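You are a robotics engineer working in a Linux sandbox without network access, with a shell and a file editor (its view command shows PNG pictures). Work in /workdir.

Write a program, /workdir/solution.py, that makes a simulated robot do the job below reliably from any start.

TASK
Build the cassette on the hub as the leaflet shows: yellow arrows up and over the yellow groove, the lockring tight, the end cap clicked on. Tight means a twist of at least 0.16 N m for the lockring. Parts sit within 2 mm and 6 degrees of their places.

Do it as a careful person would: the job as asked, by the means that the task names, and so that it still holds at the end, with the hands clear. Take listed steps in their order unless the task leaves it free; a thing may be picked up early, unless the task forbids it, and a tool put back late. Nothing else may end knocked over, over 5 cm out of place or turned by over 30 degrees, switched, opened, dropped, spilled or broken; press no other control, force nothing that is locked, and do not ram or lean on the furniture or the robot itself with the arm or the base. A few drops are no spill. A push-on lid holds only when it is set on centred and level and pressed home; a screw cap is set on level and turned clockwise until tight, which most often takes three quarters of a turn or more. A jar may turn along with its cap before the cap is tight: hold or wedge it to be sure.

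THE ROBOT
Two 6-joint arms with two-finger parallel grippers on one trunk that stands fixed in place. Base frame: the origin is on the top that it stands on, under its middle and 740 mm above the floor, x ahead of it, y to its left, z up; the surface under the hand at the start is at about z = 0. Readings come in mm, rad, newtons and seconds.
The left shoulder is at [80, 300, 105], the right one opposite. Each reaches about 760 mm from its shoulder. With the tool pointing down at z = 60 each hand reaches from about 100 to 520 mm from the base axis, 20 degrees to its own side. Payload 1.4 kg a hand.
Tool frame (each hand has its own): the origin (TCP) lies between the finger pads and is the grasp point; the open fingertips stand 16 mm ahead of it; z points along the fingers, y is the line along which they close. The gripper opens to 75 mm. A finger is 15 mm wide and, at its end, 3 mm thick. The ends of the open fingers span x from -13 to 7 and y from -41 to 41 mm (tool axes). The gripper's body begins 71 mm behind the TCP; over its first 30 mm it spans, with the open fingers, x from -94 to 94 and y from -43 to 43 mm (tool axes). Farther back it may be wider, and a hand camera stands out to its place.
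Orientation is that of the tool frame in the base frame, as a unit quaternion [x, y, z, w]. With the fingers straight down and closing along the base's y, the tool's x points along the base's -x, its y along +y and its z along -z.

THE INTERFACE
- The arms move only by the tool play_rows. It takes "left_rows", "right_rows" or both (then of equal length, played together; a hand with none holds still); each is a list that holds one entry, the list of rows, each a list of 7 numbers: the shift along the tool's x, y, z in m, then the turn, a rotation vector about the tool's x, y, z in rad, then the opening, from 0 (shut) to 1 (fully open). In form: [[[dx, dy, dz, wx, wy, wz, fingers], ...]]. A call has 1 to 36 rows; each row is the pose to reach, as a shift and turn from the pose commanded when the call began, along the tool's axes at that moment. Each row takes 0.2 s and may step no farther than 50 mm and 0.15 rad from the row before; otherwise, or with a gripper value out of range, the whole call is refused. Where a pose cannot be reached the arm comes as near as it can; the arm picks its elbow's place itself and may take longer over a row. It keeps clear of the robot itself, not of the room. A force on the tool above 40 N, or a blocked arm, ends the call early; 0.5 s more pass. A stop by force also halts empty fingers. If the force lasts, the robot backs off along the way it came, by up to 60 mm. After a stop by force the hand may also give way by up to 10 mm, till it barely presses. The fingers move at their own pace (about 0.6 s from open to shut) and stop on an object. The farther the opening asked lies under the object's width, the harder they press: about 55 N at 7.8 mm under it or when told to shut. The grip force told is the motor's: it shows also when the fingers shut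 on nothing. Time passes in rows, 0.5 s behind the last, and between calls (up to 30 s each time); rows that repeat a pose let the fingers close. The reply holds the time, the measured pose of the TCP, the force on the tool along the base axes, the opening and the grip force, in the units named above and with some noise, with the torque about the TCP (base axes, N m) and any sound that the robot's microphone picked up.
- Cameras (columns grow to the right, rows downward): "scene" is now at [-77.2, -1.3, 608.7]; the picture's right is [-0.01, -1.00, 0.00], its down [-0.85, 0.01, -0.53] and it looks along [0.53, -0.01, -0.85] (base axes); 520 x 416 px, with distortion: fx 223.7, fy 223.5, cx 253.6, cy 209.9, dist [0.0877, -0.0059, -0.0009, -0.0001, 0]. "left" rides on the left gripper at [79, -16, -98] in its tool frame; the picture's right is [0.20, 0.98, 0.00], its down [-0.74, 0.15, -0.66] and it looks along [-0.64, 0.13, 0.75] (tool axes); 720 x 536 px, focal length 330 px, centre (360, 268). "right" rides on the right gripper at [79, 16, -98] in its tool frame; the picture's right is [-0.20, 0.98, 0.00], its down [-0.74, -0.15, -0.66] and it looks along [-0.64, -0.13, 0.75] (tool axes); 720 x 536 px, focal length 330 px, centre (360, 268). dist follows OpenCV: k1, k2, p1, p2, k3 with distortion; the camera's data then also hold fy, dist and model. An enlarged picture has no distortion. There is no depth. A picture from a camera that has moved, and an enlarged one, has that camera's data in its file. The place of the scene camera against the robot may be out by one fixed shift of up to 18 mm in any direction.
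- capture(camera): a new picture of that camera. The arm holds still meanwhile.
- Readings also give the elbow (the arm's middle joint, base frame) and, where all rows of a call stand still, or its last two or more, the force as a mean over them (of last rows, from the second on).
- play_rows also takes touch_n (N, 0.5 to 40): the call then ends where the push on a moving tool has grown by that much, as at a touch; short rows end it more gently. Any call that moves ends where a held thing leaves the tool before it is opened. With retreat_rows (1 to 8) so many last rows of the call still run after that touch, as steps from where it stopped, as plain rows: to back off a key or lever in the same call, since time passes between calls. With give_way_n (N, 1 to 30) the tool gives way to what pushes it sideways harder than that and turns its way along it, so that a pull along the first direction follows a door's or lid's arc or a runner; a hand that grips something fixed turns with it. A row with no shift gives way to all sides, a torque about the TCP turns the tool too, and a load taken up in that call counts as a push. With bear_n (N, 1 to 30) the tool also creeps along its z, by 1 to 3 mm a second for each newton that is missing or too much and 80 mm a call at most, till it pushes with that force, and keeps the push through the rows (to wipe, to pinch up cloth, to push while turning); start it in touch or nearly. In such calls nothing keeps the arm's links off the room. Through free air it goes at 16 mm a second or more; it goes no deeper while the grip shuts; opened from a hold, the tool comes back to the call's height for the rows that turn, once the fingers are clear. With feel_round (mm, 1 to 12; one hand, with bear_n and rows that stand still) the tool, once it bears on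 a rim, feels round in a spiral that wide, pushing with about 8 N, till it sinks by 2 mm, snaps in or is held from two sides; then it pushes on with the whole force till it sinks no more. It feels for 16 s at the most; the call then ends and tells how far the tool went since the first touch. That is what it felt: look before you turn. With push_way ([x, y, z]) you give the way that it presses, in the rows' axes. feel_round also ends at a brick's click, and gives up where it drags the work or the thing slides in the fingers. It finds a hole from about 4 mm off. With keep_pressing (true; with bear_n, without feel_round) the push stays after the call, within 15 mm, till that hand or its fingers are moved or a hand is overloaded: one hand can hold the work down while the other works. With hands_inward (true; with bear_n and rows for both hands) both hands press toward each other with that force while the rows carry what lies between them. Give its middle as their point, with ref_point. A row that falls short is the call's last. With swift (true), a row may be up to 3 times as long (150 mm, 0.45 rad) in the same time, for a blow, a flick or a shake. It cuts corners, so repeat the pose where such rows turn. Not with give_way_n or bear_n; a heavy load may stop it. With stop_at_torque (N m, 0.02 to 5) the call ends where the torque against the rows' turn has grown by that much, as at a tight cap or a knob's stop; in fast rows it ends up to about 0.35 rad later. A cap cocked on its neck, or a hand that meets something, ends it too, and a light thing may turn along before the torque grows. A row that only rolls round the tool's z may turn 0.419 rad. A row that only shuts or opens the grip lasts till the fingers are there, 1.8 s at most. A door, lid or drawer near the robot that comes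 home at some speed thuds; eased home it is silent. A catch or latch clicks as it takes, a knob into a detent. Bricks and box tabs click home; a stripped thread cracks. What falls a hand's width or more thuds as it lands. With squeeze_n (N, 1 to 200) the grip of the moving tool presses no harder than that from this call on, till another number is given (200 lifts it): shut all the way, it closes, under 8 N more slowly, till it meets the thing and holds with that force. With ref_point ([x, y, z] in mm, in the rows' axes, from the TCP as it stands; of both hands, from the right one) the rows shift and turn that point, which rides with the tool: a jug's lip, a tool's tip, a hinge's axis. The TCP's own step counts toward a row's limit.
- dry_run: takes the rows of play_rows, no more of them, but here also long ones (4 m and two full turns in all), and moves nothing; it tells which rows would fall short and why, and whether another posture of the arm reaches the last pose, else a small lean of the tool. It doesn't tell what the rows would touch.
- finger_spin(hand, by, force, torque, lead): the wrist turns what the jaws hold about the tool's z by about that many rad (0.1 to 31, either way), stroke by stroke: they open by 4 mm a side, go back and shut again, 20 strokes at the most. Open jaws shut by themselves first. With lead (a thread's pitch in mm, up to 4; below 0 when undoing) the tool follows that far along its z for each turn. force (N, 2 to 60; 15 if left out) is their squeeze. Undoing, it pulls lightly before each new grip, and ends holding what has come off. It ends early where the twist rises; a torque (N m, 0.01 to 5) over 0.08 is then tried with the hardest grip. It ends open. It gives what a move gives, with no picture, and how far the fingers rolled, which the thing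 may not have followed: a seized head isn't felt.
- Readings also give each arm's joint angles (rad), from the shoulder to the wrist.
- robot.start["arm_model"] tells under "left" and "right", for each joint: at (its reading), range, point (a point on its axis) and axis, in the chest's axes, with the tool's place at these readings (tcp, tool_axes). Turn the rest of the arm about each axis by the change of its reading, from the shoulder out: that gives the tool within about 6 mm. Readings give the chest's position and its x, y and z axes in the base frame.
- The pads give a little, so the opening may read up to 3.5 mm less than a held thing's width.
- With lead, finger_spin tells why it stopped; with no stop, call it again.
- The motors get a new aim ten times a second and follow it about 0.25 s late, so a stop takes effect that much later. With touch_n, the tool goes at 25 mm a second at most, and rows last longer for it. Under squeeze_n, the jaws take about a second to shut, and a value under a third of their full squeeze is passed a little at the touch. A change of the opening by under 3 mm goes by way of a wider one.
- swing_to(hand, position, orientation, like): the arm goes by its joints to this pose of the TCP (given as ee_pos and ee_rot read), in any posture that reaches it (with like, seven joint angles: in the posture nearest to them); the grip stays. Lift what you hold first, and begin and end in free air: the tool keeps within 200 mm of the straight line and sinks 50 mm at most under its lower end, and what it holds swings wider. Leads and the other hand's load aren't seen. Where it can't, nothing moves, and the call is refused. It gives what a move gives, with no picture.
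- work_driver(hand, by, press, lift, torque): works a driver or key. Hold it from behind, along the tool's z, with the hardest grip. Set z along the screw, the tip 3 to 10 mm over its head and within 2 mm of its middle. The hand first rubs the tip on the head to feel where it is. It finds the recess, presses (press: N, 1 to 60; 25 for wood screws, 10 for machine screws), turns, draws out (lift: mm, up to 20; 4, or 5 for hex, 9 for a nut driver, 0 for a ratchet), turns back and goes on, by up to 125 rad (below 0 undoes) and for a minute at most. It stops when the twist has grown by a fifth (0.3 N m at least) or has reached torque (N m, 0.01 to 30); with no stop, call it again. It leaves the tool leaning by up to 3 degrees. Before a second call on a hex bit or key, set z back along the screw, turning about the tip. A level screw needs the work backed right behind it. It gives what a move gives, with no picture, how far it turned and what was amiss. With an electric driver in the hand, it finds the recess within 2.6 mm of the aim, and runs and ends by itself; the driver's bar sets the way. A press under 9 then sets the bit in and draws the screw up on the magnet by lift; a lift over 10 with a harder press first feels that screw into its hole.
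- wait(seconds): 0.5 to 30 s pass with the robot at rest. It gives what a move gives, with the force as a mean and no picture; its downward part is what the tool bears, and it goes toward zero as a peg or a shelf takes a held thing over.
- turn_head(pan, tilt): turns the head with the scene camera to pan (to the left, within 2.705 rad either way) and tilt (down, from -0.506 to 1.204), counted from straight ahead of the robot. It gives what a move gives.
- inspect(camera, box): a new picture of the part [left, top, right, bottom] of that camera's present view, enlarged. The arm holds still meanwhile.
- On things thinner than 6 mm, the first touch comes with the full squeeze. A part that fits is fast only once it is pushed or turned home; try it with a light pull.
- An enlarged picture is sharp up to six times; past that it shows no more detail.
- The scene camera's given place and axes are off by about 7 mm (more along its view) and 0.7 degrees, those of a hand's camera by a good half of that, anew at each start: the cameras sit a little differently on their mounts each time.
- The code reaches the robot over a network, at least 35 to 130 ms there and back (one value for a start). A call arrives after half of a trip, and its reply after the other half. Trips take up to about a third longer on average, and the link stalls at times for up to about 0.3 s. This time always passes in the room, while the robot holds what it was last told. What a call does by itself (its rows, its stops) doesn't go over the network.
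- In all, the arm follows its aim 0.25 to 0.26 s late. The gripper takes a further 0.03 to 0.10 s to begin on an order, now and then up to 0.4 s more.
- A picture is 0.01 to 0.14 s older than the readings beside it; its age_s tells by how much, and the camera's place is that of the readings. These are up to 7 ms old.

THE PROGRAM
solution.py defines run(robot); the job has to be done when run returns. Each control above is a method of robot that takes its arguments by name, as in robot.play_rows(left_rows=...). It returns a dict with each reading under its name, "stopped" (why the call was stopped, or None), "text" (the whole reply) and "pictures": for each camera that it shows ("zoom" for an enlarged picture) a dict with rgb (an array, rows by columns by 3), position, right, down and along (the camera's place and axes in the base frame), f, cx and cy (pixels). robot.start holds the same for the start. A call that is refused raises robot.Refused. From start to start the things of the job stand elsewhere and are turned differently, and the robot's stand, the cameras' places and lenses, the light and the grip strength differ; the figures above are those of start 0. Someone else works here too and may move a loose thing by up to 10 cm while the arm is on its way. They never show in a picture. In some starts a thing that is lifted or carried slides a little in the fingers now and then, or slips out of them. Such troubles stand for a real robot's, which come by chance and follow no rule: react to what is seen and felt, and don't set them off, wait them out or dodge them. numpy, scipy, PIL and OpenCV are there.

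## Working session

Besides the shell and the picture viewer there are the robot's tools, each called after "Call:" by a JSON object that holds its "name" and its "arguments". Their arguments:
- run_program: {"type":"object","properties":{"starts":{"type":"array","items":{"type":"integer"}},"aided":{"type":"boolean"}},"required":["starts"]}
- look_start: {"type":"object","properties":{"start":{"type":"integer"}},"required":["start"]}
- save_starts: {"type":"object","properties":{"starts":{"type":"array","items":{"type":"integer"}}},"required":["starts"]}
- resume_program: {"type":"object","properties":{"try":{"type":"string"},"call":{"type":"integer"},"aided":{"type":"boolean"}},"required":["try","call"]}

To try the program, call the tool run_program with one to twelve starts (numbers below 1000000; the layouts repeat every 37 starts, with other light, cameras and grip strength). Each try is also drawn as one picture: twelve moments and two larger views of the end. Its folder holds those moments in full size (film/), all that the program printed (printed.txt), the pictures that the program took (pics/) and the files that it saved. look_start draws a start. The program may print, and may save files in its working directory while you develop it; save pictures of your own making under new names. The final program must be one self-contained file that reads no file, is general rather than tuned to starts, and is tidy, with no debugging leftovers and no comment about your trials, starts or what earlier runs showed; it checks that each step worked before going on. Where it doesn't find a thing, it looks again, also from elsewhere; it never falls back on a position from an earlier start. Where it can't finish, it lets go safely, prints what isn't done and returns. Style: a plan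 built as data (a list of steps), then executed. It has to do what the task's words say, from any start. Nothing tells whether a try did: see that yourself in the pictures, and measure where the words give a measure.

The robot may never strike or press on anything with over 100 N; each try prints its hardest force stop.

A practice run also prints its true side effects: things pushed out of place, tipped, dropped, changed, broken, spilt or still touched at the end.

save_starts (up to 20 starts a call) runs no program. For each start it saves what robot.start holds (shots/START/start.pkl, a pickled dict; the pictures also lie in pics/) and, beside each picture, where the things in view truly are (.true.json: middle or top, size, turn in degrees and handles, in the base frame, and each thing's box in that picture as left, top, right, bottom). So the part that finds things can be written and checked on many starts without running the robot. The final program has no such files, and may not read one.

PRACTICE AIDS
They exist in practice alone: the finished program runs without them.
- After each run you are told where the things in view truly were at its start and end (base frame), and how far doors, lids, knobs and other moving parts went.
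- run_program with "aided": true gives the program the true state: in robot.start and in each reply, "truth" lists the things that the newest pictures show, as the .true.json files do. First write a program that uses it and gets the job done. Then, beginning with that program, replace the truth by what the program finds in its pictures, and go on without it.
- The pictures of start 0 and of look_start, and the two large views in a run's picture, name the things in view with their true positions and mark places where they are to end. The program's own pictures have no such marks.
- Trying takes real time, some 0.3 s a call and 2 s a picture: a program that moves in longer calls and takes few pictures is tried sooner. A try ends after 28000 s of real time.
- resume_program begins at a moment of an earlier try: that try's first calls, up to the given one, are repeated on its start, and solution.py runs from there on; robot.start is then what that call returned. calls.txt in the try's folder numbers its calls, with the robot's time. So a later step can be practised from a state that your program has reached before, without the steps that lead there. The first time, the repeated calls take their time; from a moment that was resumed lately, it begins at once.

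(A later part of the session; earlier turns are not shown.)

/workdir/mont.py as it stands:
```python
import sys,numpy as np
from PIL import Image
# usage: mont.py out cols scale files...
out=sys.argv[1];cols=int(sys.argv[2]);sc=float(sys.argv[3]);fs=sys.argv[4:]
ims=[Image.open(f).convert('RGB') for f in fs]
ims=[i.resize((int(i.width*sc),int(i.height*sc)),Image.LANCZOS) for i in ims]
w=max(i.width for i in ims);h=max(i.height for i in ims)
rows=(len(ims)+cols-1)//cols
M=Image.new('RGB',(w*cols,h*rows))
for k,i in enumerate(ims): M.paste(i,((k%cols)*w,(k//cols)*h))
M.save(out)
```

```bash
cd /workdir; ls runs/007_start0/pics/*.png; cat runs/007_start0/calls.txt | cut -c1-200; python3 mont.py pics/m.png 2 1 $(ls runs/007_start0/pics/*.png | grep -v 000_ | head -4)
```

```text
runs/007_start0/pics/000_left.png
runs/007_start0/pics/000_right.png
runs/007_start0/pics/000_scene.png
runs/007_start0/pics/003_right.png
runs/007_start0/pics/004_zoom.png
runs/007_start0/pics/006_right.png
runs/007_start0/pics/007_zoom.png
runs/007_start0/pics/011_right.png
runs/007_start0/pics/012_zoom.png
runs/007_start0/pics/014_right.png
runs/007_start0/pics/015_zoom.png
runs/007_start0/pics/017_right.png
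1 0.9 s swing_to
2 3.3 s play_rows
3 3.4 s capture
4 3.5 s inspect
5 4.7 s play_rows
6 4.8 s capture
7 4.9 s inspect
8 6.9 s play_rows
9 8.4 s play_rows
10 8.5 s capture
11 8.6 s inspect
12 9.6 s play_rows
13 9.7 s capture
14 9.8 s inspect
15 11.4 s play_rows
16 11.5 s capture
```

View /workdir/pics/m.png

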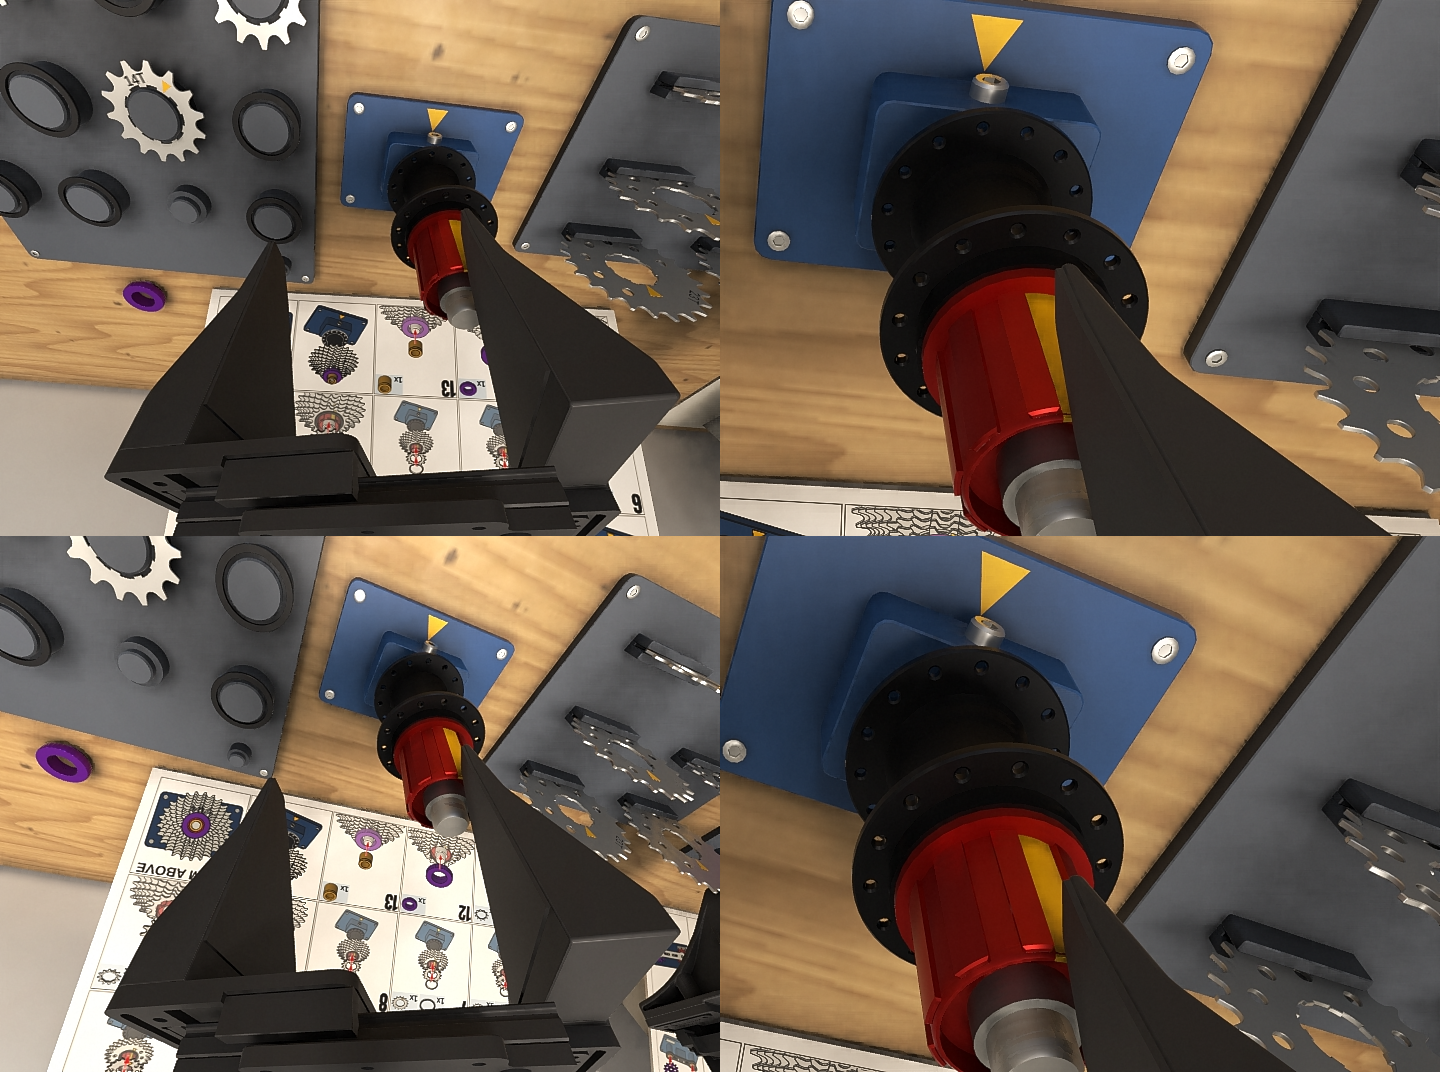

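View /workdir/runs/007_start0/film.png

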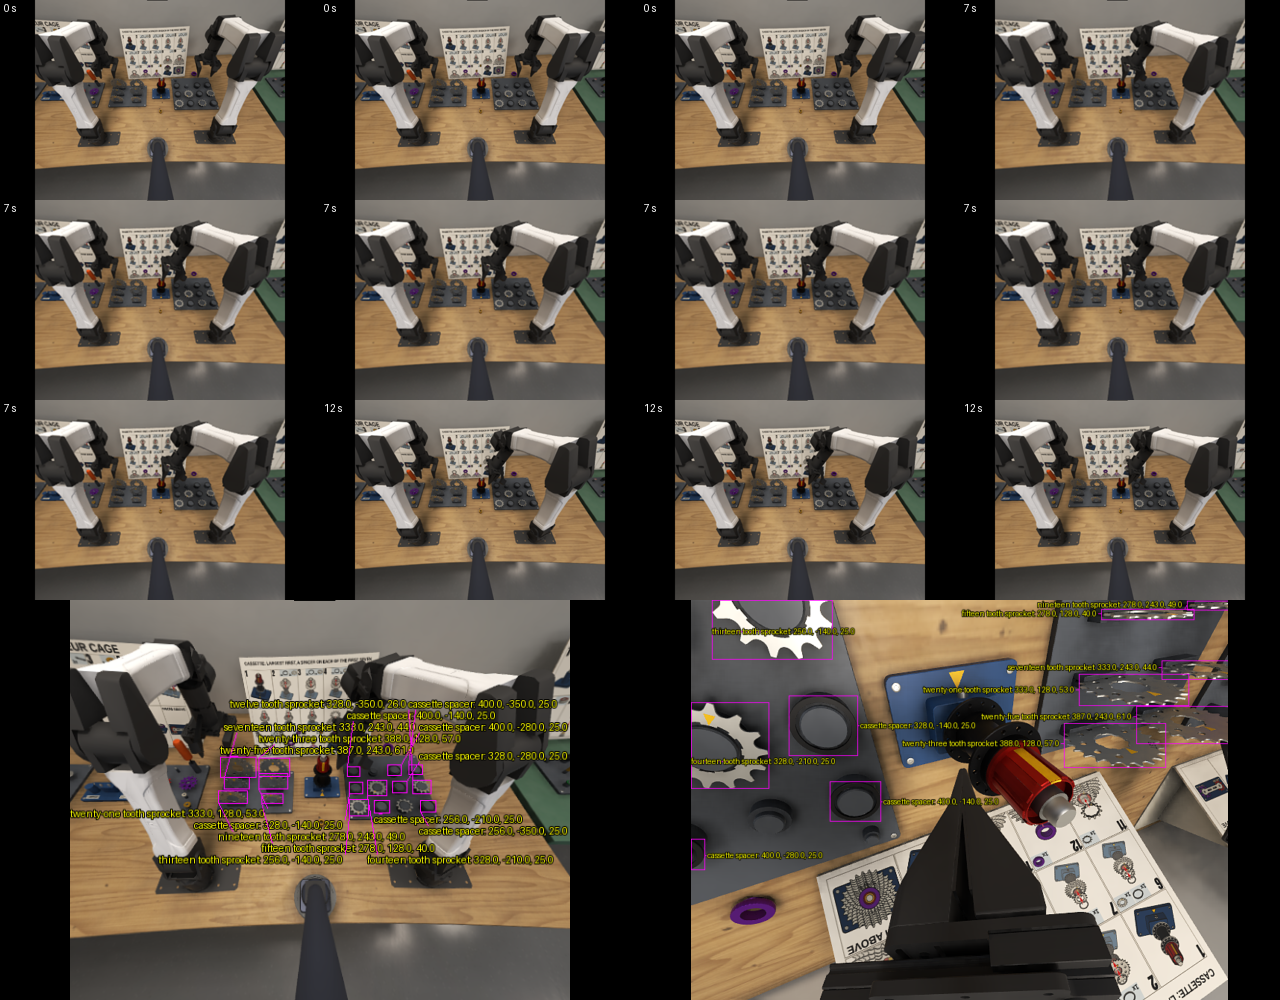

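```bash
cd /workdir
cat > lib0.py <<'EOF'
import numpy as np, pickle, time
from scipy.spatial.transform import Rotation as Rot
np.set_printoptions(precision=2,suppress=True,linewidth=150)
def rv(v): 
    v=np.asarray(v,float); a=np.linalg.norm(v)
    if a<1e-12: return np.eye(3)
    k=v/a; K=np.array([[0,-k[2],k[1]],[k[2],0,-k[0]],[-k[1],k[0],0]])
    return np.eye(3)+np.sin(a)*K+(1-np.cos(a))*K@K
def logr(R): return Rot.from_matrix(R).as_rotvec()
DOWN=np.diag([-1.,1,-1])
def Rz(d): return rv([0,0,np.radians(d)])
def Ry(d): return rv([0,np.radians(d),0])
def Rx(d): return rv([np.radians(d),0,0])
J=[0,1,3,4,5,6]
class Kin:
    def __init__(s,start,hand):
        m=start['arm_model'][hand]; c=np.array(start['chest position'])
        s.at=np.array(m['at'])[J]; s.rng=np.array(m['range'])[J]
        s.pt=np.array(m['point'])[J]+[0,0,105.0]; s.ax=np.array(m['axis'])[J]; s.ax/=np.linalg.norm(s.ax,axis=1)[:,None]
        s.tcp=np.array(m['tcp'])+[0,0,105.0]; s.R=Rot.from_matrix(np.array(m['tool_axes']).T).as_matrix()
    def fk(s,q,full=False):
        R=np.eye(3); t=np.zeros(3); P=[];A=[]
        for i in range(6):
            P.append(R@s.pt[i]+t); A.append(R@s.ax[i])
            Ri=rv(s.ax[i]*(q[i]-s.at[i])); t=t+R@(s.pt[i]-Ri@s.pt[i]); R=R@Ri
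        p=R@s.tcp+t; Rt=R@s.R
        return (p,Rt,np.array(P),np.array(A)) if full else (p,Rt)
    def ik(s,p,R,q0,it=100,margin=0.0):
        q=np.array(q0,float)
        for _ in range(it):
            pp,RR,P,A=s.fk(q,True)
            e=np.r_[p-pp,200*logr(R@RR.T)]
            if np.linalg.norm(e)<0.005: break
            Jm=np.vstack([np.cross(A,pp-P).T,200*A.T])
            d=Jm.T@np.linalg.solve(Jm@Jm.T+25*np.eye(6),e)
            d*=min(1,0.5/np.abs(d).max())
            q=np.clip(q+d,s.rng[:,0]+margin,s.rng[:,1]-margin)
        return q,np.linalg.norm(e)
LOG=[]
class Arm:
    def __init__(s,robot,h):
        s.r=robot;s.h=h;s.k=Kin(robot.start if 'arm_model' in robot.start else START,h);s.read(robot.start);s.cp=s.p.copy();s.cR=s.R.copy();s.cq=s.q.copy();s.g=min(1,s.w/75)
    def read(s,r):
        h=s.h;s.p=np.array(r[h+'_ee_pos']);s.R=Rot.from_quat(r[h+'_ee_rot']).as_matrix()
        s.f=np.array(r[h+'_contact_force']);s.tq=np.array(r[h+'_wrist_torque']);s.w=r[h+'_width'];s.q=np.array(r[h+'_joint angles'])[J];s.last=r
    def sync(s,dz=3):
        p=s.p+[0,0,dz];R=s.R
        r=s.r.swing_to(hand=s.h,position=[float(x) for x in p],orientation=[float(x) for x in Rot.from_matrix(R).as_quat()],like=s.last[s.h+'_joint angles'])
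        s.cp=p;s.cR=R;s.cq=s.k.ik(p,R,s.q)[0];s.read(r)
    def rows(s,poses,**kw):
        for i in range(0,len(poses),36):
            ps=poses[i:i+36];q=s.cq
            for p,R,g in ps:
                q,e=s.k.ik(np.array(p),R,q,margin=0.005)
                if e>0.3: raise ValueError(f'unreachable {p} {q} {e}')
            rows=[[*map(float,s.cR.T@(np.array(p)-s.cp)/1000),*map(float,logr(s.cR.T@R)),float(g)] for p,R,g in ps]
            r=s.r.play_rows(**{s.h+'_rows':[rows]},**kw);s.read(r)
            s.cp=np.array(ps[-1][0],float);s.cR=ps[-1][1].copy();s.g=ps[-1][2];s.cq=q
            if 'out of reach' in r['text']: print('!!',[l for l in r['text'].split('\n') if 'reach' in l])
            if r['stopped']:
                print('STOP',r['stopped']);s.cp=s.p.copy();s.cR=s.R.copy();s.cq=s.q.copy();break
        return r
    def go(s,p=None,R=None,g=None,step=30,hold=0,**kw):
        p=s.cp if p is None else np.array(p,float);R=s.cR if R is None else R;g=s.g if g is None else g
        w=logr(R@s.cR.T);n=int(max(1,np.ceil(np.linalg.norm(p-s.cp)/step),np.ceil(np.linalg.norm(w)/0.14)))
        P=[(s.cp+(p-s.cp)*k/n,rv(w*k/n)@s.cR,g) for k in range(1,n+1)]+[(p,R,g)]*hold
        return s.rows(P,**kw)
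    def goq(s,q,g=None,hold=0,**kw):
        g=s.g if g is None else g;q=np.array(q,float);n=1
        while True:
            P=[s.k.fk(s.cq+(q-s.cq)*k/n) for k in range(n+1)]
            if all(np.linalg.norm(a[0]-b[0])<40 and np.linalg.norm(logr(a[1]@b[1].T))<0.14 for a,b in zip(P,P[1:])): break
            n+=1
        return s.rows([(p,R,g) for p,R in P[1:]+[P[-1]]*hold],**kw)
    def show(s,t=''):
        print(t,'cmd',s.cp,'err',s.p-s.cp,'rot',np.degrees(logr(s.R@s.cR.T)),'dq',1000*(s.q-s.cq),'f',s.f,'w',s.w)
    def pic(s,P=None,z=1,tag=''):
        if z==1: r=s.r.capture(camera=s.h);pic=r['pictures'][s.h];s.pic0=pic
        else:
            u,v=proj(s.pic0,P) if len(P)==3 else P;w,h=360/z,268/z
            u=np.clip(u,w,720-w);v=np.clip(v,h,536-h)
            r=s.r.inspect(camera=s.h,box=[float(u-w),float(v-h),float(u+w),float(v+h)]);pic=r['pictures']['zoom']
        s.read(r);LOG.append(dict(hand=s.h,pic=pic,p=s.p,R=s.R,q=s.q,cq=s.cq,w=s.w,z=z,tag=tag,truth=r.get('truth')));return pic
def proj(pic,P):
    d=np.asarray(P,float)-pic['position'];z=d@pic['along']
    return np.stack([pic['cx']+pic['f']*(d@pic['right'])/z,pic['cy']+pic['f']*(d@pic['down'])/z],-1)
def save(): pickle.dump(LOG,open('log.pkl','wb'))
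EOF
cat > t1.py <<'EOF'
from lib0 import *
s=pickle.load(open('shots/0/start.pkl','rb'))
rng=np.random.default_rng(0)
# random viewing postures: camera sees the target, tool well above the table
def views(hand,T,n,dmin,dmax,zmin=150,elev=(0,90)):
    k=Kin(s,hand);sg=1 if hand=='right' else -1
    c=np.array([79,16*sg,-98.]);al=np.array([-.64,-.13*sg,.75]);out=[]
    while len(out)<n:
        q=rng.uniform(k.rng[:,0]+.1,k.rng[:,1]-.1);q[0]=rng.uniform(-.3,1.2);q[1]=rng.uniform(-.6,1.2)
        p,R,P,A=k.fk(q,True)
        body=np.array([p+R@np.array(v) for v in [(0,0,16),(0,41,16),(0,-41,16),(94,43,-100),(94,-43,-100),(-94,43,-71),(-94,-43,-71),(-44,0,-170)]])
        if body[:,2].min()<zmin or body[:,0].max()>430 or body[:,0].min()<170 or P[3,2]<250: continue
        d=T-(p+R@c);D=np.linalg.norm(d);dt=R.T@d/D
        el=np.degrees(np.arcsin(-d[2]/D))
        if dmin<D<dmax and dt@al>0.9 and dt[2]>0.8 and abs(dt[1])<0.3 and elev[0]<el<elev[1]: out.append(np.round(q,3).tolist())
    return out
V={'right':views('right',np.array([340,-20,110]),4,100,230)+views('right',np.array([328,-210,25]),3,100,300,140),
   'left':views('left',np.array([340,-20,110]),3,100,230)+views('left',np.array([333,190,50]),3,100,300,150)}
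print(V);pickle.dump(V,open('V.pkl','wb'))
EOF
time python3 t1.py
```

```text
{'right': [[0.935, 0.197, 1.403, 1.143, 1.677, -1.274], [0.726, 0.373, 1.071, 1.364, 1.459, -0.786], [0.985, -0.01, 1.664, 0.861, 1.928, -1.273], [0.396, -0.174, 1.915, 0.769, 1.158, 1.022], [1.015, -0.106, 1.932, 1.254, 2.274, -1.135], [0.07, -0.162, 1.764, 1.322, 1.418, -0.403], [0.472, 0.217, 1.456, 1.427, 1.907, -0.93]], 'left': [[1.067, 0.405, 1.083, 1.384, 1.794, -1.194], [0.932, -0.178, 1.89, 0.76, 1.594, -1.829], [1.088, 0.158, 1.571, 0.964, 2.134, -0.569], [-0.161, -0.544, 2.209, 1.122, 0.983, 1.45], [-0.111, -0.078, 1.859, 1.317, 0.997, 1.747], [0.861, 0.131, 1.635, 1.352, 2.018, -1.552]]}
real	1m7.306s
user	1m6.503s
sys	0m0.114s
```

```bash
cd /workdir; cat lib0.py > solution.py; python3 -c "
import pickle;print('V=',pickle.load(open('V.pkl','rb')))" >> solution.py; cat >> solution.py <<'EOF'
def run(robot):
    for h in ('right','left'):
        A=Arm(robot,h);A.sync()
        A.goq([A.q[0],0,1.5,1.2,1.57,0])
        for i,q in enumerate(V[h]):
            A.goq([q[0],-0.2,1.5,1.1,q[4],q[5]]);A.goq(q,hold=1);A.show()
            A.pic()
            hub=i<(4 if h=='right' else 3)
            A.pic([340,-20,110] if hub else [328,-210,25] if h=='right' else [333,190,50],3.5 if hub else 2)
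            A.goq([q[0],-0.2,1.5,1.1,q[4],q[5]])
        A.goq([-0.5,-0.2,1.5,1.1,1.57,0])
    save()
EOF
```

```text
(no output)
```

Call:
{"name": "run_program", "arguments": {"starts": [0]}}

```text
start 0: the program crashed; ended at 8 s after 5 calls; force stops 0; side effects: none; picture: runs/008_start0/film.png
truly, at the start (base frame, mm): twenty-five tooth sprocket middle [387.0, 243.0, 61.0], turned 90.0 degrees; cassette spacer middle [256.0, -210.0, 25.0], turned -90.0 degrees; twenty-three tooth sprocket middle [388.0, 128.0, 57.0], turned 90.0 degrees; cassette spacer middle [256.0, -350.0, 25.0], turned -90.0 degrees; twenty-one tooth sprocket middle [333.0, 128.0, 53.0], turned 90.0 degrees; cassette spacer middle [328.0, -140.0, 25.0], turned -90.0 degrees; nineteen tooth sprocket middle [278.0, 243.0, 49.0], turned 90.0 degrees; cassette spacer middle [328.0, -280.0, 25.0], turned -90.0 degrees; seventeen tooth sprocket middle [333.0, 243.0, 44.0], turned 90.0 degrees; cassette spacer middle [400.0, -140.0, 25.0], turned -90.0 degrees; fifteen tooth sprocket middle [278.0, 128.0, 40.0], turned 90.0 degrees; cassette spacer middle [400.0, -280.0, 25.0], turned -90.0 degrees; fourteen tooth sprocket middle [328.0, -210.0, 25.0], turned -122.0 degrees; cassette spacer middle [400.0, -350.0, 25.0], turned -90.0 degrees; thirteen tooth sprocket middle [256.0, -140.0, 25.0], turned -99.0 degrees; twelve tooth sprocket middle [328.0, -350.0, 26.0], turned -76.0 degrees
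truly, at the end (base frame, mm): twenty-five tooth sprocket middle [387.0, 243.0, 61.0], turned 90.0 degrees; cassette spacer middle [256.0, -210.0, 25.0], turned -90.0 degrees; twenty-three tooth sprocket middle [388.0, 128.0, 57.0], turned 90.0 degrees; cassette spacer middle [256.0, -350.0, 25.0], turned -90.0 degrees; twenty-one tooth sprocket middle [333.0, 128.0, 53.0], turned 90.0 degrees; cassette spacer middle [328.0, -140.0, 25.0], turned -90.0 degrees; nineteen tooth sprocket middle [278.0, 243.0, 49.0], turned 90.0 degrees; cassette spacer middle [328.0, -280.0, 25.0], turned -90.0 degrees; seventeen tooth sprocket middle [333.0, 243.0, 44.0], turned 90.0 degrees; cassette spacer middle [400.0, -140.0, 25.0], turned -90.0 degrees; fifteen tooth sprocket middle [278.0, 128.0, 40.0], turned 90.0 degrees; cassette spacer middle [400.0, -280.0, 25.0], turned -90.0 degrees; fourteen tooth sprocket middle [328.0, -210.0, 25.0], turned -122.0 degrees; cassette spacer middle [400.0, -350.0, 25.0], turned -90.0 degrees; thirteen tooth sprocket middle [256.0, -140.0, 25.0], turned -99.0 degrees; twelve tooth sprocket middle [328.0, -350.0, 26.0], turned -76.0 degrees
 cmd [344.02 -15.41 195.25] err [-0.52 -0.39 -0.95] rot [ 0.33 -0.1   0.05] dq [ -0. -10.  19. -16.  -0.  -2.] f [-2.  -2.2 -2.2] w 75.0
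Traceback (most recent call last):
  File "solution.py", line 95, in run
    A.pic()
    ~~~~~^^
  File "solution.py", line 83, in pic
    s.read(r);LOG.append(dict(hand=s.h,pic=pic,p=s.p,R=s.R,q=s.q,cq=s.cq,w=s.w,z=z,tag=tag,truth=r.get('truth')));return pic
    ~~~~~~^^^
  File "solution.py", line 44, in read
    h=s.h;s.p=np.array(r[h+'_ee_pos']);s.R=Rot.from_quat(r[h+'_ee_rot']).as_matrix()
                       ~^^^^^^^^^^^^^
KeyError: 'right_ee_pos'
```

```bash
cd /workdir; sed -i 's/s.read(r);LOG.append/LOG.append/' lib0.py solution.py
```

```text
(no output)
```

Call:
{"name": "run_program", "arguments": {"starts": [0]}}

```text
start 0: the program ran to its end; ended at 98 s after 71 calls; force stops 0; side effects: none; picture: runs/009_start0/film.png
truly, at the start (base frame, mm): twenty-five tooth sprocket middle [387.0, 243.0, 61.0], turned 90.0 degrees; cassette spacer middle [256.0, -210.0, 25.0], turned -90.0 degrees; twenty-three tooth sprocket middle [388.0, 128.0, 57.0], turned 90.0 degrees; cassette spacer middle [256.0, -350.0, 25.0], turned -90.0 degrees; twenty-one tooth sprocket middle [333.0, 128.0, 53.0], turned 90.0 degrees; cassette spacer middle [328.0, -140.0, 25.0], turned -90.0 degrees; nineteen tooth sprocket middle [278.0, 243.0, 49.0], turned 90.0 degrees; cassette spacer middle [328.0, -280.0, 25.0], turned -90.0 degrees; seventeen tooth sprocket middle [333.0, 243.0, 44.0], turned 90.0 degrees; cassette spacer middle [400.0, -140.0, 25.0], turned -90.0 degrees; fifteen tooth sprocket middle [278.0, 128.0, 40.0], turned 90.0 degrees; cassette spacer middle [400.0, -280.0, 25.0], turned -90.0 degrees; fourteen tooth sprocket middle [328.0, -210.0, 25.0], turned -122.0 degrees; cassette spacer middle [400.0, -350.0,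 25.0], turned -90.0 degrees; thirteen tooth sprocket middle [256.0, -140.0, 25.0], turned -99.0 degrees; twelve tooth sprocket middle [328.0, -350.0, 26.0], turned -76.0 degrees
truly, at the end (base frame, mm): twenty-five tooth sprocket middle [387.0, 243.0, 61.0], turned 90.0 degrees; cassette spacer middle [256.0, -210.0, 25.0], turned -90.0 degrees; twenty-three tooth sprocket middle [388.0, 128.0, 57.0], turned 90.0 degrees; cassette spacer middle [256.0, -350.0, 25.0], turned -90.0 degrees; twenty-one tooth sprocket middle [333.0, 128.0, 53.0], turned 90.0 degrees; cassette spacer middle [328.0, -140.0, 25.0], turned -90.0 degrees; nineteen tooth sprocket middle [278.0, 243.0, 49.0], turned 90.0 degrees; cassette spacer middle [328.0, -280.0, 25.0], turned -90.0 degrees; seventeen tooth sprocket middle [333.0, 243.0, 44.0], turned 90.0 degrees; cassette spacer middle [400.0, -140.0, 25.0], turned -90.0 degrees; fifteen tooth sprocket middle [278.0, 128.0, 40.0], turned 90.0 degrees; cassette spacer middle [400.0, -280.0, 25.0], turned -90.0 degrees; fourteen tooth sprocket middle [328.0, -210.0, 25.0], turned -122.0 degrees; cassette spacer middle [400.0, -350.0, 25.0], turned -90.0 degrees; thirteen tooth sprocket middle [256.0, -140.0, 25.0], turned -99.0 degrees; twelve tooth sprocket middle [328.0, -350.0, 26.0], turned -76.0 degrees
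 cmd [344.02 -15.41 195.25] err [-0.92 -0.69 -1.75] rot [ 0.3  -0.11  0.2 ] dq [ -1. -12.  25. -17.  -3.  -4.] f [-1.5 -1.1 -1.4] w 75.0
 cmd [368.68 -42.58 201.83] err [3.02 1.58 1.07] rot [ 0.09 -0.35  0.26] dq [ -2.     9.   -15.01   1.    -0.    -6.  ] f [ 0.  -0.1 -0.4] w 75.0
 cmd [352.64 -35.51 226.63] err [1.46 0.01 7.47] rot [ 0.27 -0.05  0.  ] dq [ -4.   5. -32.  24.  -5.  -3.] f [-0.1  0.   0.2] w 75.0
 cmd [327.4  -78.56 198.62] err [ 0.9  -0.54  0.98] rot [ 0.16 -0.46  0.08] dq [-3.   -1.99  0.97 -4.97 -3.   -3.  ] f [3.4 1.2 2.3] w 75.0
 cmd [ 302.05 -171.91  187.87] err [1.05 2.91 1.53] rot [ 0.67 -0.19  0.09] dq [  1.   5. -12.  -3.  -3.  -1.] f [0.1 0.2 0.7] w 75.0
 cmd [ 295.5  -275.22  173.83] err [ 3.4  -0.08  1.37] rot [-0.04 -0.68 -0.08] dq [-2.  3. -6. -8.  1. -2.] f [0.7 0.6 0.5] w 75.0
 cmd [ 375.78 -237.84  177.25] err [2.02 0.14 0.15] rot [ 0.11 -0.05  0.04] dq [-3.    5.01 -7.01 -1.   -1.   -5.  ] f [-0.7  0.6 -0.4] w 75.0
 cmd [324.23 -20.41 204.53] err [ 2.67 -1.09 -0.83] rot [-0.16 -0.14 -0.02] dq [-4.  5. -4. -5. -0. -3.] f [-0.8  2.4 -2.5] w 75.0
 cmd [324.75  21.26 209.22] err [-1.95 -1.46  2.18] rot [ 0.19 -0.16  0.03] dq [ 10.   2. -10.  11.   8.   7.] f [ 2.8 -2.7  2.9] w 75.0
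 cmd [326.85  25.38 188.38] err [-2.15  0.72 -0.08] rot [-0.3  -0.19 -0.12] dq [  6. -11.  14.  -8.   4.   4.] f [ 0.7 -0.8  1.9] w 75.0
 cmd [271.26 204.   189.34] err [ 1.14 -0.1   1.46] rot [ 0.03 -0.31  0.13] dq [ 2. -2. -5. -3.  3.  6.] f [1.1 0.7 0.4] w 75.0
 cmd [339.84 203.68 186.24] err [-1.34  0.12  1.66] rot [ 0.23 -0.47  0.18] dq [  1. -13.   3.  -1.   3.   2.] f [-0.5  0.6  0.7] w 75.0
 cmd [346.99 137.16 173.24] err [ 1.31 -0.66  0.56] rot [-0.14 -0.6  -0.2 ] dq [  1.    -4.99   5.99 -12.     7.    -3.  ] f [-1.1  0.   0. ] w 75.0
```

```bash
cd /workdir; ls runs/009_start0/; python3 mont.py pics/m.png 2 1 $(ls runs/009_start0/pics/*zoom.png | sed -n '1p;3p;4p;5p;7p;10p')
```

```text
calls.txt
film
film.png
log.pkl
pics
printed.txt
solution.py
```

View /workdir/pics/m.png

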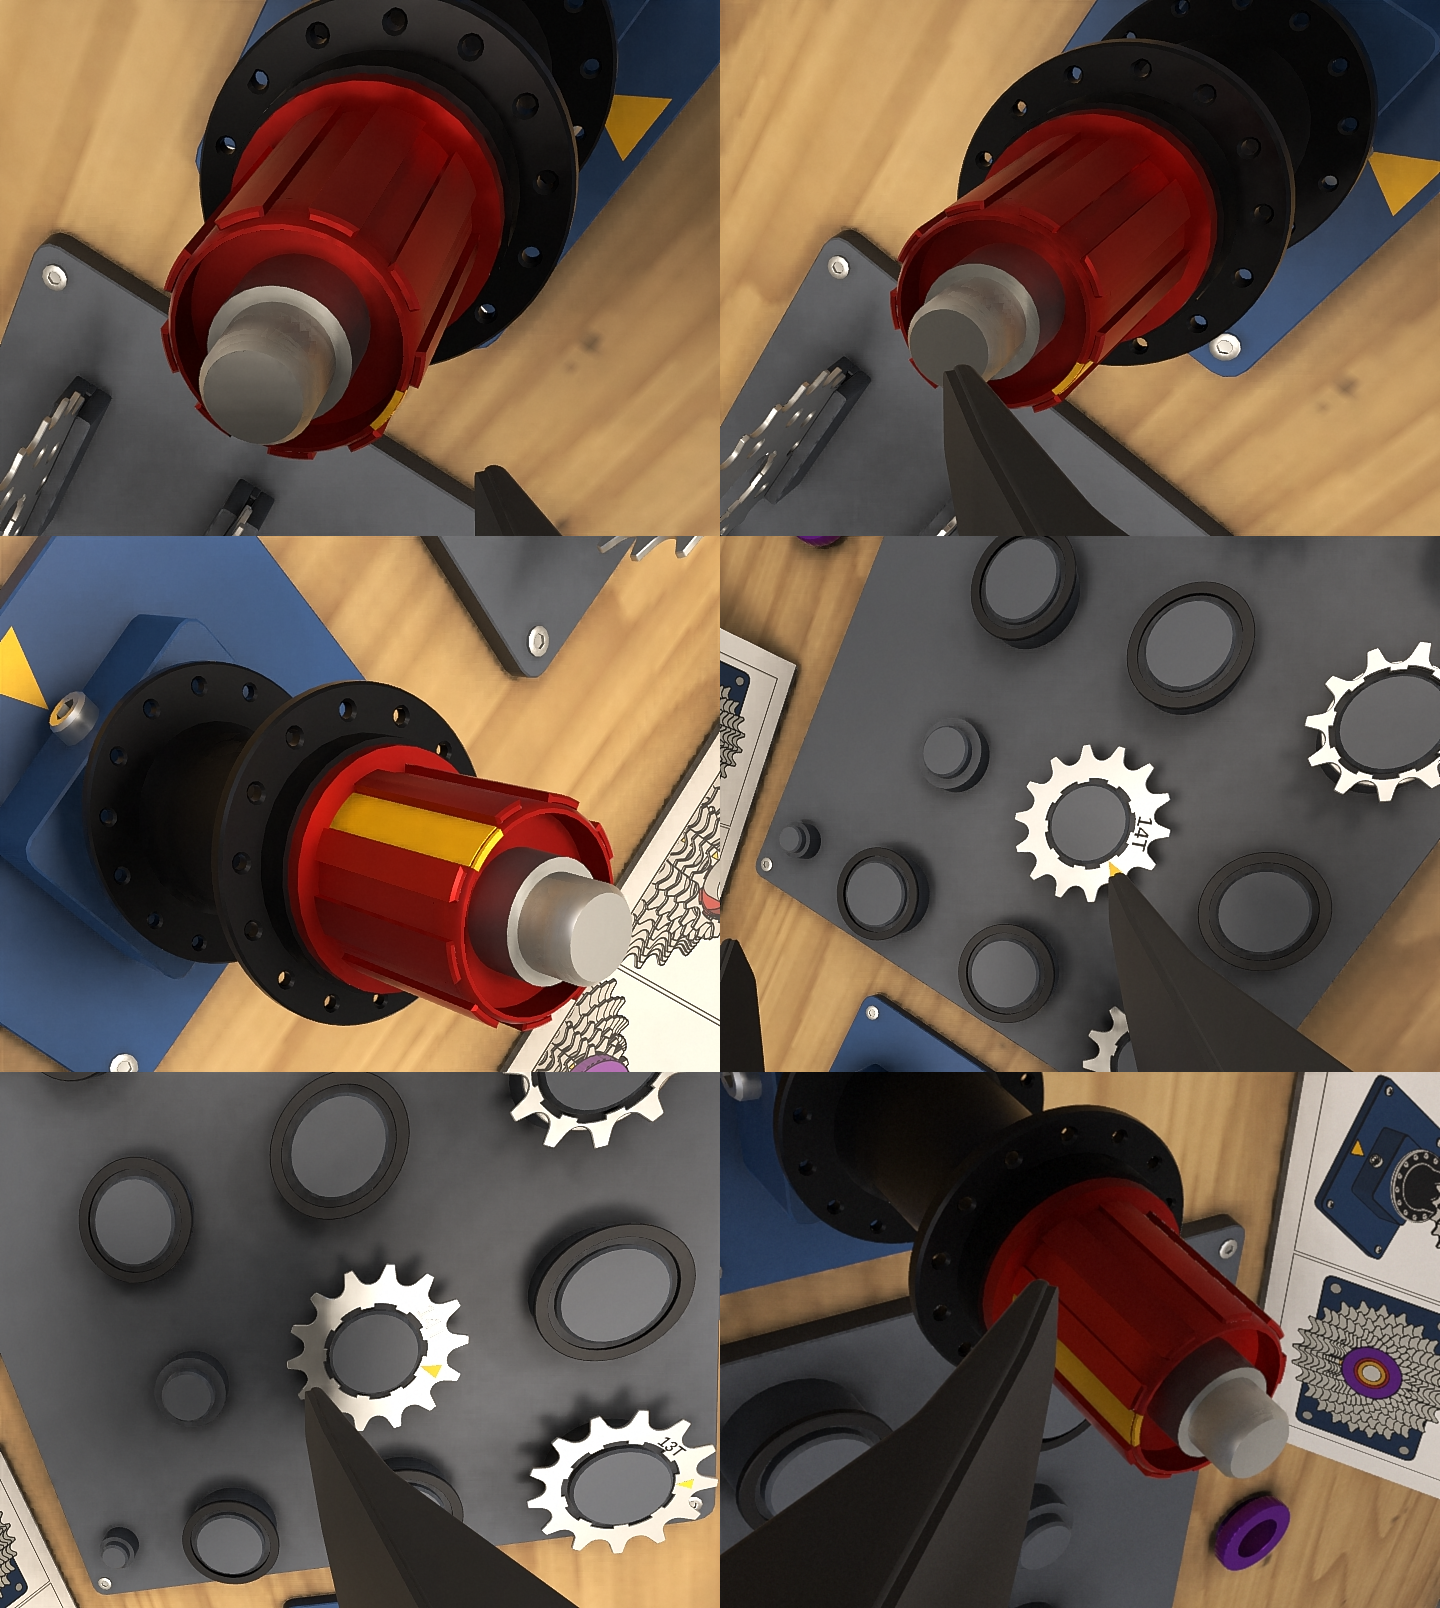

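```bash
cd /workdir; cat > ba1.py <<'EOF'
from lib0 import *
import cv2,json
from PIL import Image
from scipy.optimize import least_squares
def loadpic(f):
    p={k:(np.array(v) if isinstance(v,list) else v) for k,v in json.load(open(f[:-4]+'.json')).items()};p['rgb']=np.array(Image.open(f).convert('RGB'));return p
def ray(p,u,v): 
    d=p['along']+p['right']*(u-p['cx'])/p['f']+p['down']*(v-p['cy'])/p['f'];return d/np.linalg.norm(d)
def onz(p,u,v,z): d=ray(p,u,v);return p['position']+d*(z-p['position'][2])/d[2]
if __name__=='__main__':
    a=loadpic('runs/005_start0/pics/005_zoom.png');b=loadpic('runs/005_start0/pics/006_zoom.png');c=loadpic('runs/005_start0/pics/007_zoom.png')
    for u,v in [(147,227),(339,224),(146,330),(347,326)]: print('hub',onz(a,u,v,6))
    for u,v in [(983-520,145),(545-520,382),(972-520,376)]: print('rack',onz(b,u,v,6))
    for u,v in [(1067-1040,72),(1429-1040,67),(1105-1040,383),(1538-1040,376)]: print('tray',onz(c,u,v,6))
    for u,v in [(1240-1040,226),(1142-1040,328),(1463-1040,221),(1114-1040,140),(1432-1040,138)]: print('post',onz(c,u,v,27))
EOF
python3 ba1.py
```

```text
hub [396.85  17.55   6.  ]
hub [397.37 -89.16   6.  ]
hub [328.02  17.87   6.  ]
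hub [328.98 -88.54   6.  ]
rack [425.27  71.78   6.  ]
rack [268.35 295.13   6.  ]
rack [268.64  71.3    6.  ]
tray [ 492.21 -124.22    6.  ]
tray [ 493.17 -383.      6.  ]
tray [ 242.06 -124.49    6.  ]
tray [ 242.93 -383.83    6.  ]
post [ 340.67 -216.64   27.  ]
post [ 267.36 -146.03   27.  ]
post [ 342.44 -357.37   27.  ]
post [ 411.5  -145.49   27.  ]
post [ 410.08 -355.37   27.  ]
```

```bash
cd /workdir; cat > ba2.py <<'EOF'
from ba1 import *
L=pickle.load(open('runs/009_start0/log.pkl','rb'))
S=np.array([[350+a,-30+b,7] for a in(-34,34) for b in(-53,53)]+[[x,y,7] for x in(230,480) for y in(-118,-377)]+[[x,y,7] for x in(257,413) for y in(77,301)],float)
def cam(p,x):
    R=rv(x[3:]);q=dict(p);q['position']=p['position']+x[:3]
    for k in('right','down','along'): q[k]=R@p[k]
    return q
def blobs(p,r):
    g=p['rgb'].min(2).astype(np.float32);g=np.log(g+20)
    d=cv2.GaussianBlur(g,(0,0),r*.6)-cv2.GaussianBlur(g,(0,0),r*1.5)
    m=(d==cv2.dilate(d,np.ones((7,7))))&(d>0.15);v,u=np.nonzero(m);return np.c_[u,v]+.5,d[v,u]
if __name__=='__main__':
  ims=[]
  for l in L:
    if l['z']!=1: continue
    p=l['pic'];im=p['rgb'].copy();uv=proj(p,S)
    for (u,v),s in zip(uv,S):
        if (s-p['position'])@p['along']>0 and abs(u)<2000 and abs(v)<2000: cv2.circle(im,(int(u),int(v)),8,(0,255,0),1)
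    ims.append(im)
  Image.fromarray(np.vstack([np.hstack([ims[0],ims[3]]),np.hstack([ims[7],ims[11]])])).save('pics/m.png')
EOF
python3 ba2.py
```

```text
(no output)
```

View /workdir/pics/m.png

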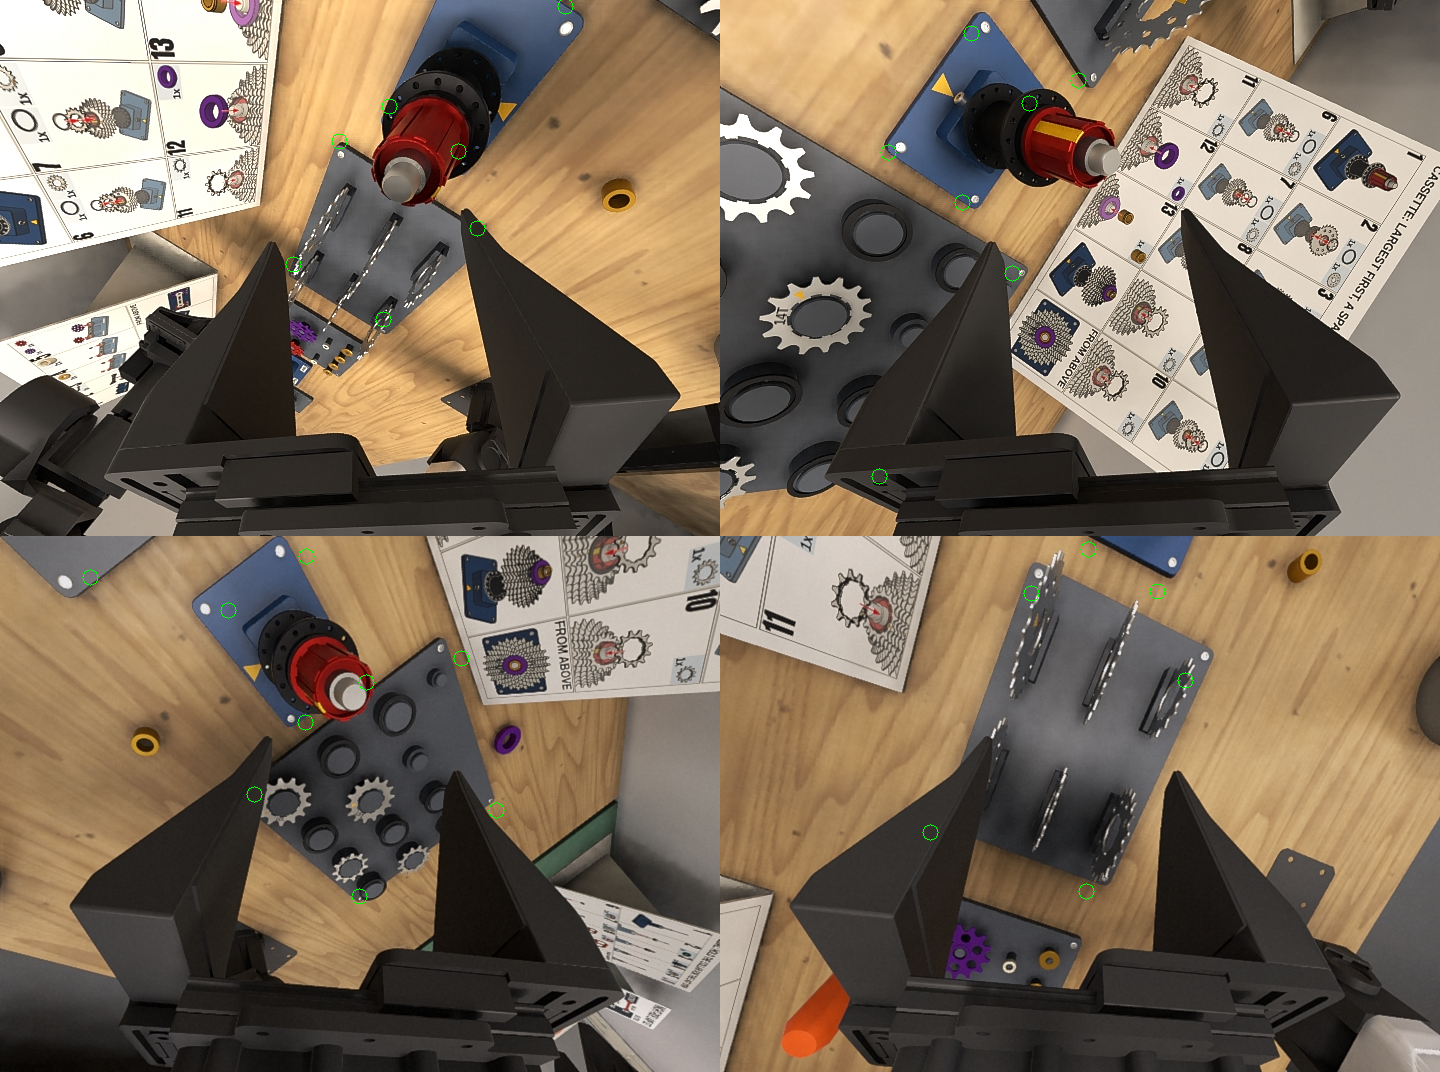

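```bash
cd /workdir; cat > ba3.py <<'EOF'
from ba2 import *
import itertools
from scipy import ndimage as ndi
def fingermask(p,hand):
    m=np.zeros((536,720),np.uint8)
    for poly in ([(274,238),(284,260),(300,432),(362,432),(378,472),(505,466),(460,215),(466,205),(650,355),(682,395),(615,490),(620,536),(170,536),(165,500),(102,480),(150,368)],):
        P=np.array(poly);
        if hand=='left': P[:,0]=720-P[:,0]
        cv2.fillPoly(m,[P],1)
    return cv2.dilate(m,np.ones((9,9)))
posts=np.array([[x,y,29.] for x in(256,328,400) for y in(-140,-210,-280,-350)])
obs=[];X0=[]
F=[l for l in L if l['z']==1]
for i,l in enumerate(F):
    p=l['pic'];g=np.log(p['rgb'].min(2).astype(np.float32)+20);m=fingermask(p,l['hand'])
    d=np.maximum(cv2.GaussianBlur(g,(0,0),1.5)-cv2.GaussianBlur(g,(0,0),5),0);d[m>0]=0
    dd=cv2.GaussianBlur(cv2.dilate(np.minimum(d,.6),np.ones((5,5))),(0,0),2)
    best=(-1,)
    for w in itertools.product(np.radians(np.arange(-6,6.1,.75)),repeat=3):
        q=cam(p,np.r_[0,0,0,w]);uv=proj(q,S);ok=((S-q['position'])@q['along']>10)&(uv>0).all(1)&(uv[:,0]<719)&(uv[:,1]<535)
        sc=dd[uv[ok,1].astype(int),uv[ok,0].astype(int)].sum()-np.sum(np.square(w))*30
        if sc>best[0]: best=(sc,w)
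    x=np.r_[0,0,0,best[1]];uv=proj(cam(p,x),S);o=[]
    for j,(u,v) in enumerate(uv):
        if not(12<u<708 and 12<v<524) or (S[j]-p['position'])@p['along']<0 or m[int(v),int(u)]: continue
        w=d[int(v)-10:int(v)+11,int(u)-10:int(u)+11]
        if w.max()<.3: continue
        lab,n=ndi.label(ndi.binary_fill_holes(w>w.max()*.4));k=lab.flat[w.argmax()];c=ndi.center_of_mass(lab==k)
        o.append(j);obs.append((i,j,int(u)-10+c[1]+.5,int(v)-10+c[0]+.5))
    print(i,np.degrees(best[1]),o);X0.append(x)
obs=np.array(obs);pickle.dump((obs,X0),open('obs.pkl','wb'))
EOF
python3 ba3.py
```

```text
0 [-1.5 -1.5  0. ] [0, 1, 3, 10, 11]
1 [-1.5  -0.75 -0.75] [1, 3, 8, 10, 11]
2 [-1.5 -1.5  0. ] [0, 1, 2, 3, 9, 10, 11]
3 [-2.25  0.75  0.75] [0, 1, 2, 6, 10]
4 [-1.5 -1.5  0. ] [0, 1, 2, 6]
5 [-1.5   0.75 -0.75] [0, 1, 2, 4]
6 [-1.5  -0.75  0.  ] [2, 3, 6, 7, 10]
7 [-1.5  -3.   -2.25] [0, 1, 2, 3, 6, 8]
8 [-0.75 -2.25  0.  ] [0, 1, 3, 4, 5, 6, 8]
9 [-0.75 -3.   -1.5 ] [0, 1, 3, 4, 6]
10 [ 0.75  3.   -1.5 ] [11]
11 [ 3.  -1.5 -3. ] [1, 8, 9, 10]
12 [-1.5 -1.5 -1.5] [1, 3, 6, 8, 9, 10]
```

```bash
cd /workdir; cat > ba4.py <<'EOF'
from ba2 import *
obs,X0=pickle.load(open('obs.pkl','rb'));F=[l for l in L if l['z']==1]
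def scr(s): return np.array([[s[0]+a*s[2],s[1]+b*s[3],s[4]] for a in(-1,1) for b in(-1,1)]+[[x,y,s[9]] for x in s[5:7] for y in s[7:9]]+[[x,y,s[9]] for x in s[10:12] for y in s[12:14]])
s0=np.array([350,-30,34,53,7,230,480,-118,-377,7,257,413,77,301.])
def res(x):
    S=scr(x[:14]);C=x[14:].reshape(-1,6);r=[]
    for i,j,u,v in obs:
        r.append(proj(cam(F[int(i)]['pic'],C[int(i)]),S[int(j)])-[u,v])
    return np.r_[np.ravel(r),(x[:14]-s0)/4,C[:,:3].ravel()/8,C[:,3:].ravel()/.08]
o=least_squares(res,np.r_[s0,np.ravel(X0)],loss='cauchy',f_scale=2,x_scale=np.r_[np.ones(14),np.tile([1,1,1,.005,.005,.005],len(F))])
print(o.x[:14]);C=o.x[14:].reshape(-1,6);print(np.c_[C[:,:3],np.degrees(C[:,3:])])
r=np.linalg.norm(o.fun[:2*len(obs)].reshape(-1,2),axis=1);print([(int(a),int(b),round(c,1)) for (a,b,_,_),c in zip(obs,r) if c>1.5],np.median(r))
pickle.dump((o.x[:14],C),open('c1.pkl','wb'))
# triangulate hand-picked points in the zooms
Z=[l for l in L if l['z']!=1]
def tri(ob):
    A=np.zeros((3,3));b=np.zeros(3)
    for i,u,v in ob:
        p=cam(Z[i]['pic'],C[i]);d=ray(p,u,v);M=np.eye(3)-np.outer(d,d);A+=M;b+=M@p['position']
    return np.linalg.solve(A,b)
print('stub',tri([(0,253,397),(2,948-720,343),(3,602,937-536),(9,1255-720,1441-1072)]))
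print('collar',tri([(0,280,352),(2,976-720,318),(3,547,920-536),(9,1221-720,1410-1072)]))
print('tube',tri([(0,295,339),(2,992-720,313),(3,540,918-536),(9,1211-720,1401-1072)]))
print('post14',tri([(4,1089-720,822-536),(6,377,1351-1072)]))
EOF
python3 ba4.py
```

```text
[ 349.58  -28.01   34.26   53.48    6.94  229.67  479.03 -118.58 -376.19    6.97  258.27  412.6    78.38  301.13]
[[ 19.77  -5.86  -0.55  -0.04   2.48   0.12]
 [  9.43   5.5    0.31  -2.26   0.71   0.  ]
 [  3.52  -9.26  -5.21   0.66  -1.03   0.98]
 [  3.65   2.11  -1.61  -1.72   1.6   -0.15]
 [  2.99  -2.87  -0.02  -0.93  -0.91   0.08]
 [  1.07  -3.97   1.74  -1.03   1.01  -0.51]
 [  0.97   0.48  -1.44  -1.41  -0.98  -0.24]
 [ -4.7    3.01   4.38  -1.76  -3.7   -2.13]
 [ -4.28  12.69   1.72  -2.64  -3.29  -0.44]
 [ -8.79  -3.28   4.66   0.57  -4.09  -0.95]
 [ -0.73  -0.33  -0.55  -0.95   1.91   0.15]
 [  0.54  -7.92  -3.19   4.52  -1.44  -3.16]
 [-13.14  -4.27   0.21  -0.17  -3.95  -1.5 ]]
[(0, 1, np.float64(2.3)), (0, 3, np.float64(8.7)), (0, 10, np.float64(1.7)), (1, 1, np.float64(2.8)), (1, 3, np.float64(9.8)), (1, 11, np.float64(1.7)), (2, 1, np.float64(2.2)), (2, 2, np.float64(2.2)), (2, 9, np.float64(2.8)), (2, 10, np.float64(3.6)), (6, 2, np.float64(1.6)), (6, 3, np.float64(3.2)), (6, 10, np.float64(2.5)), (7, 2, np.float64(4.2)), (8, 0, np.float64(3.2)), (8, 4, np.float64(3.9)), (8, 5, np.float64(2.5)), (12, 3, np.float64(2.2)), (12, 6, np.float64(3.0)), (12, 10, np.float64(6.2))] 0.8202505527892348
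stub [353.93 -27.16 151.13]
collar [353.61 -27.61 141.02]
tube [353.08 -28.   138.5 ]
post14 [ 328.4  -212.44   28.42]
```

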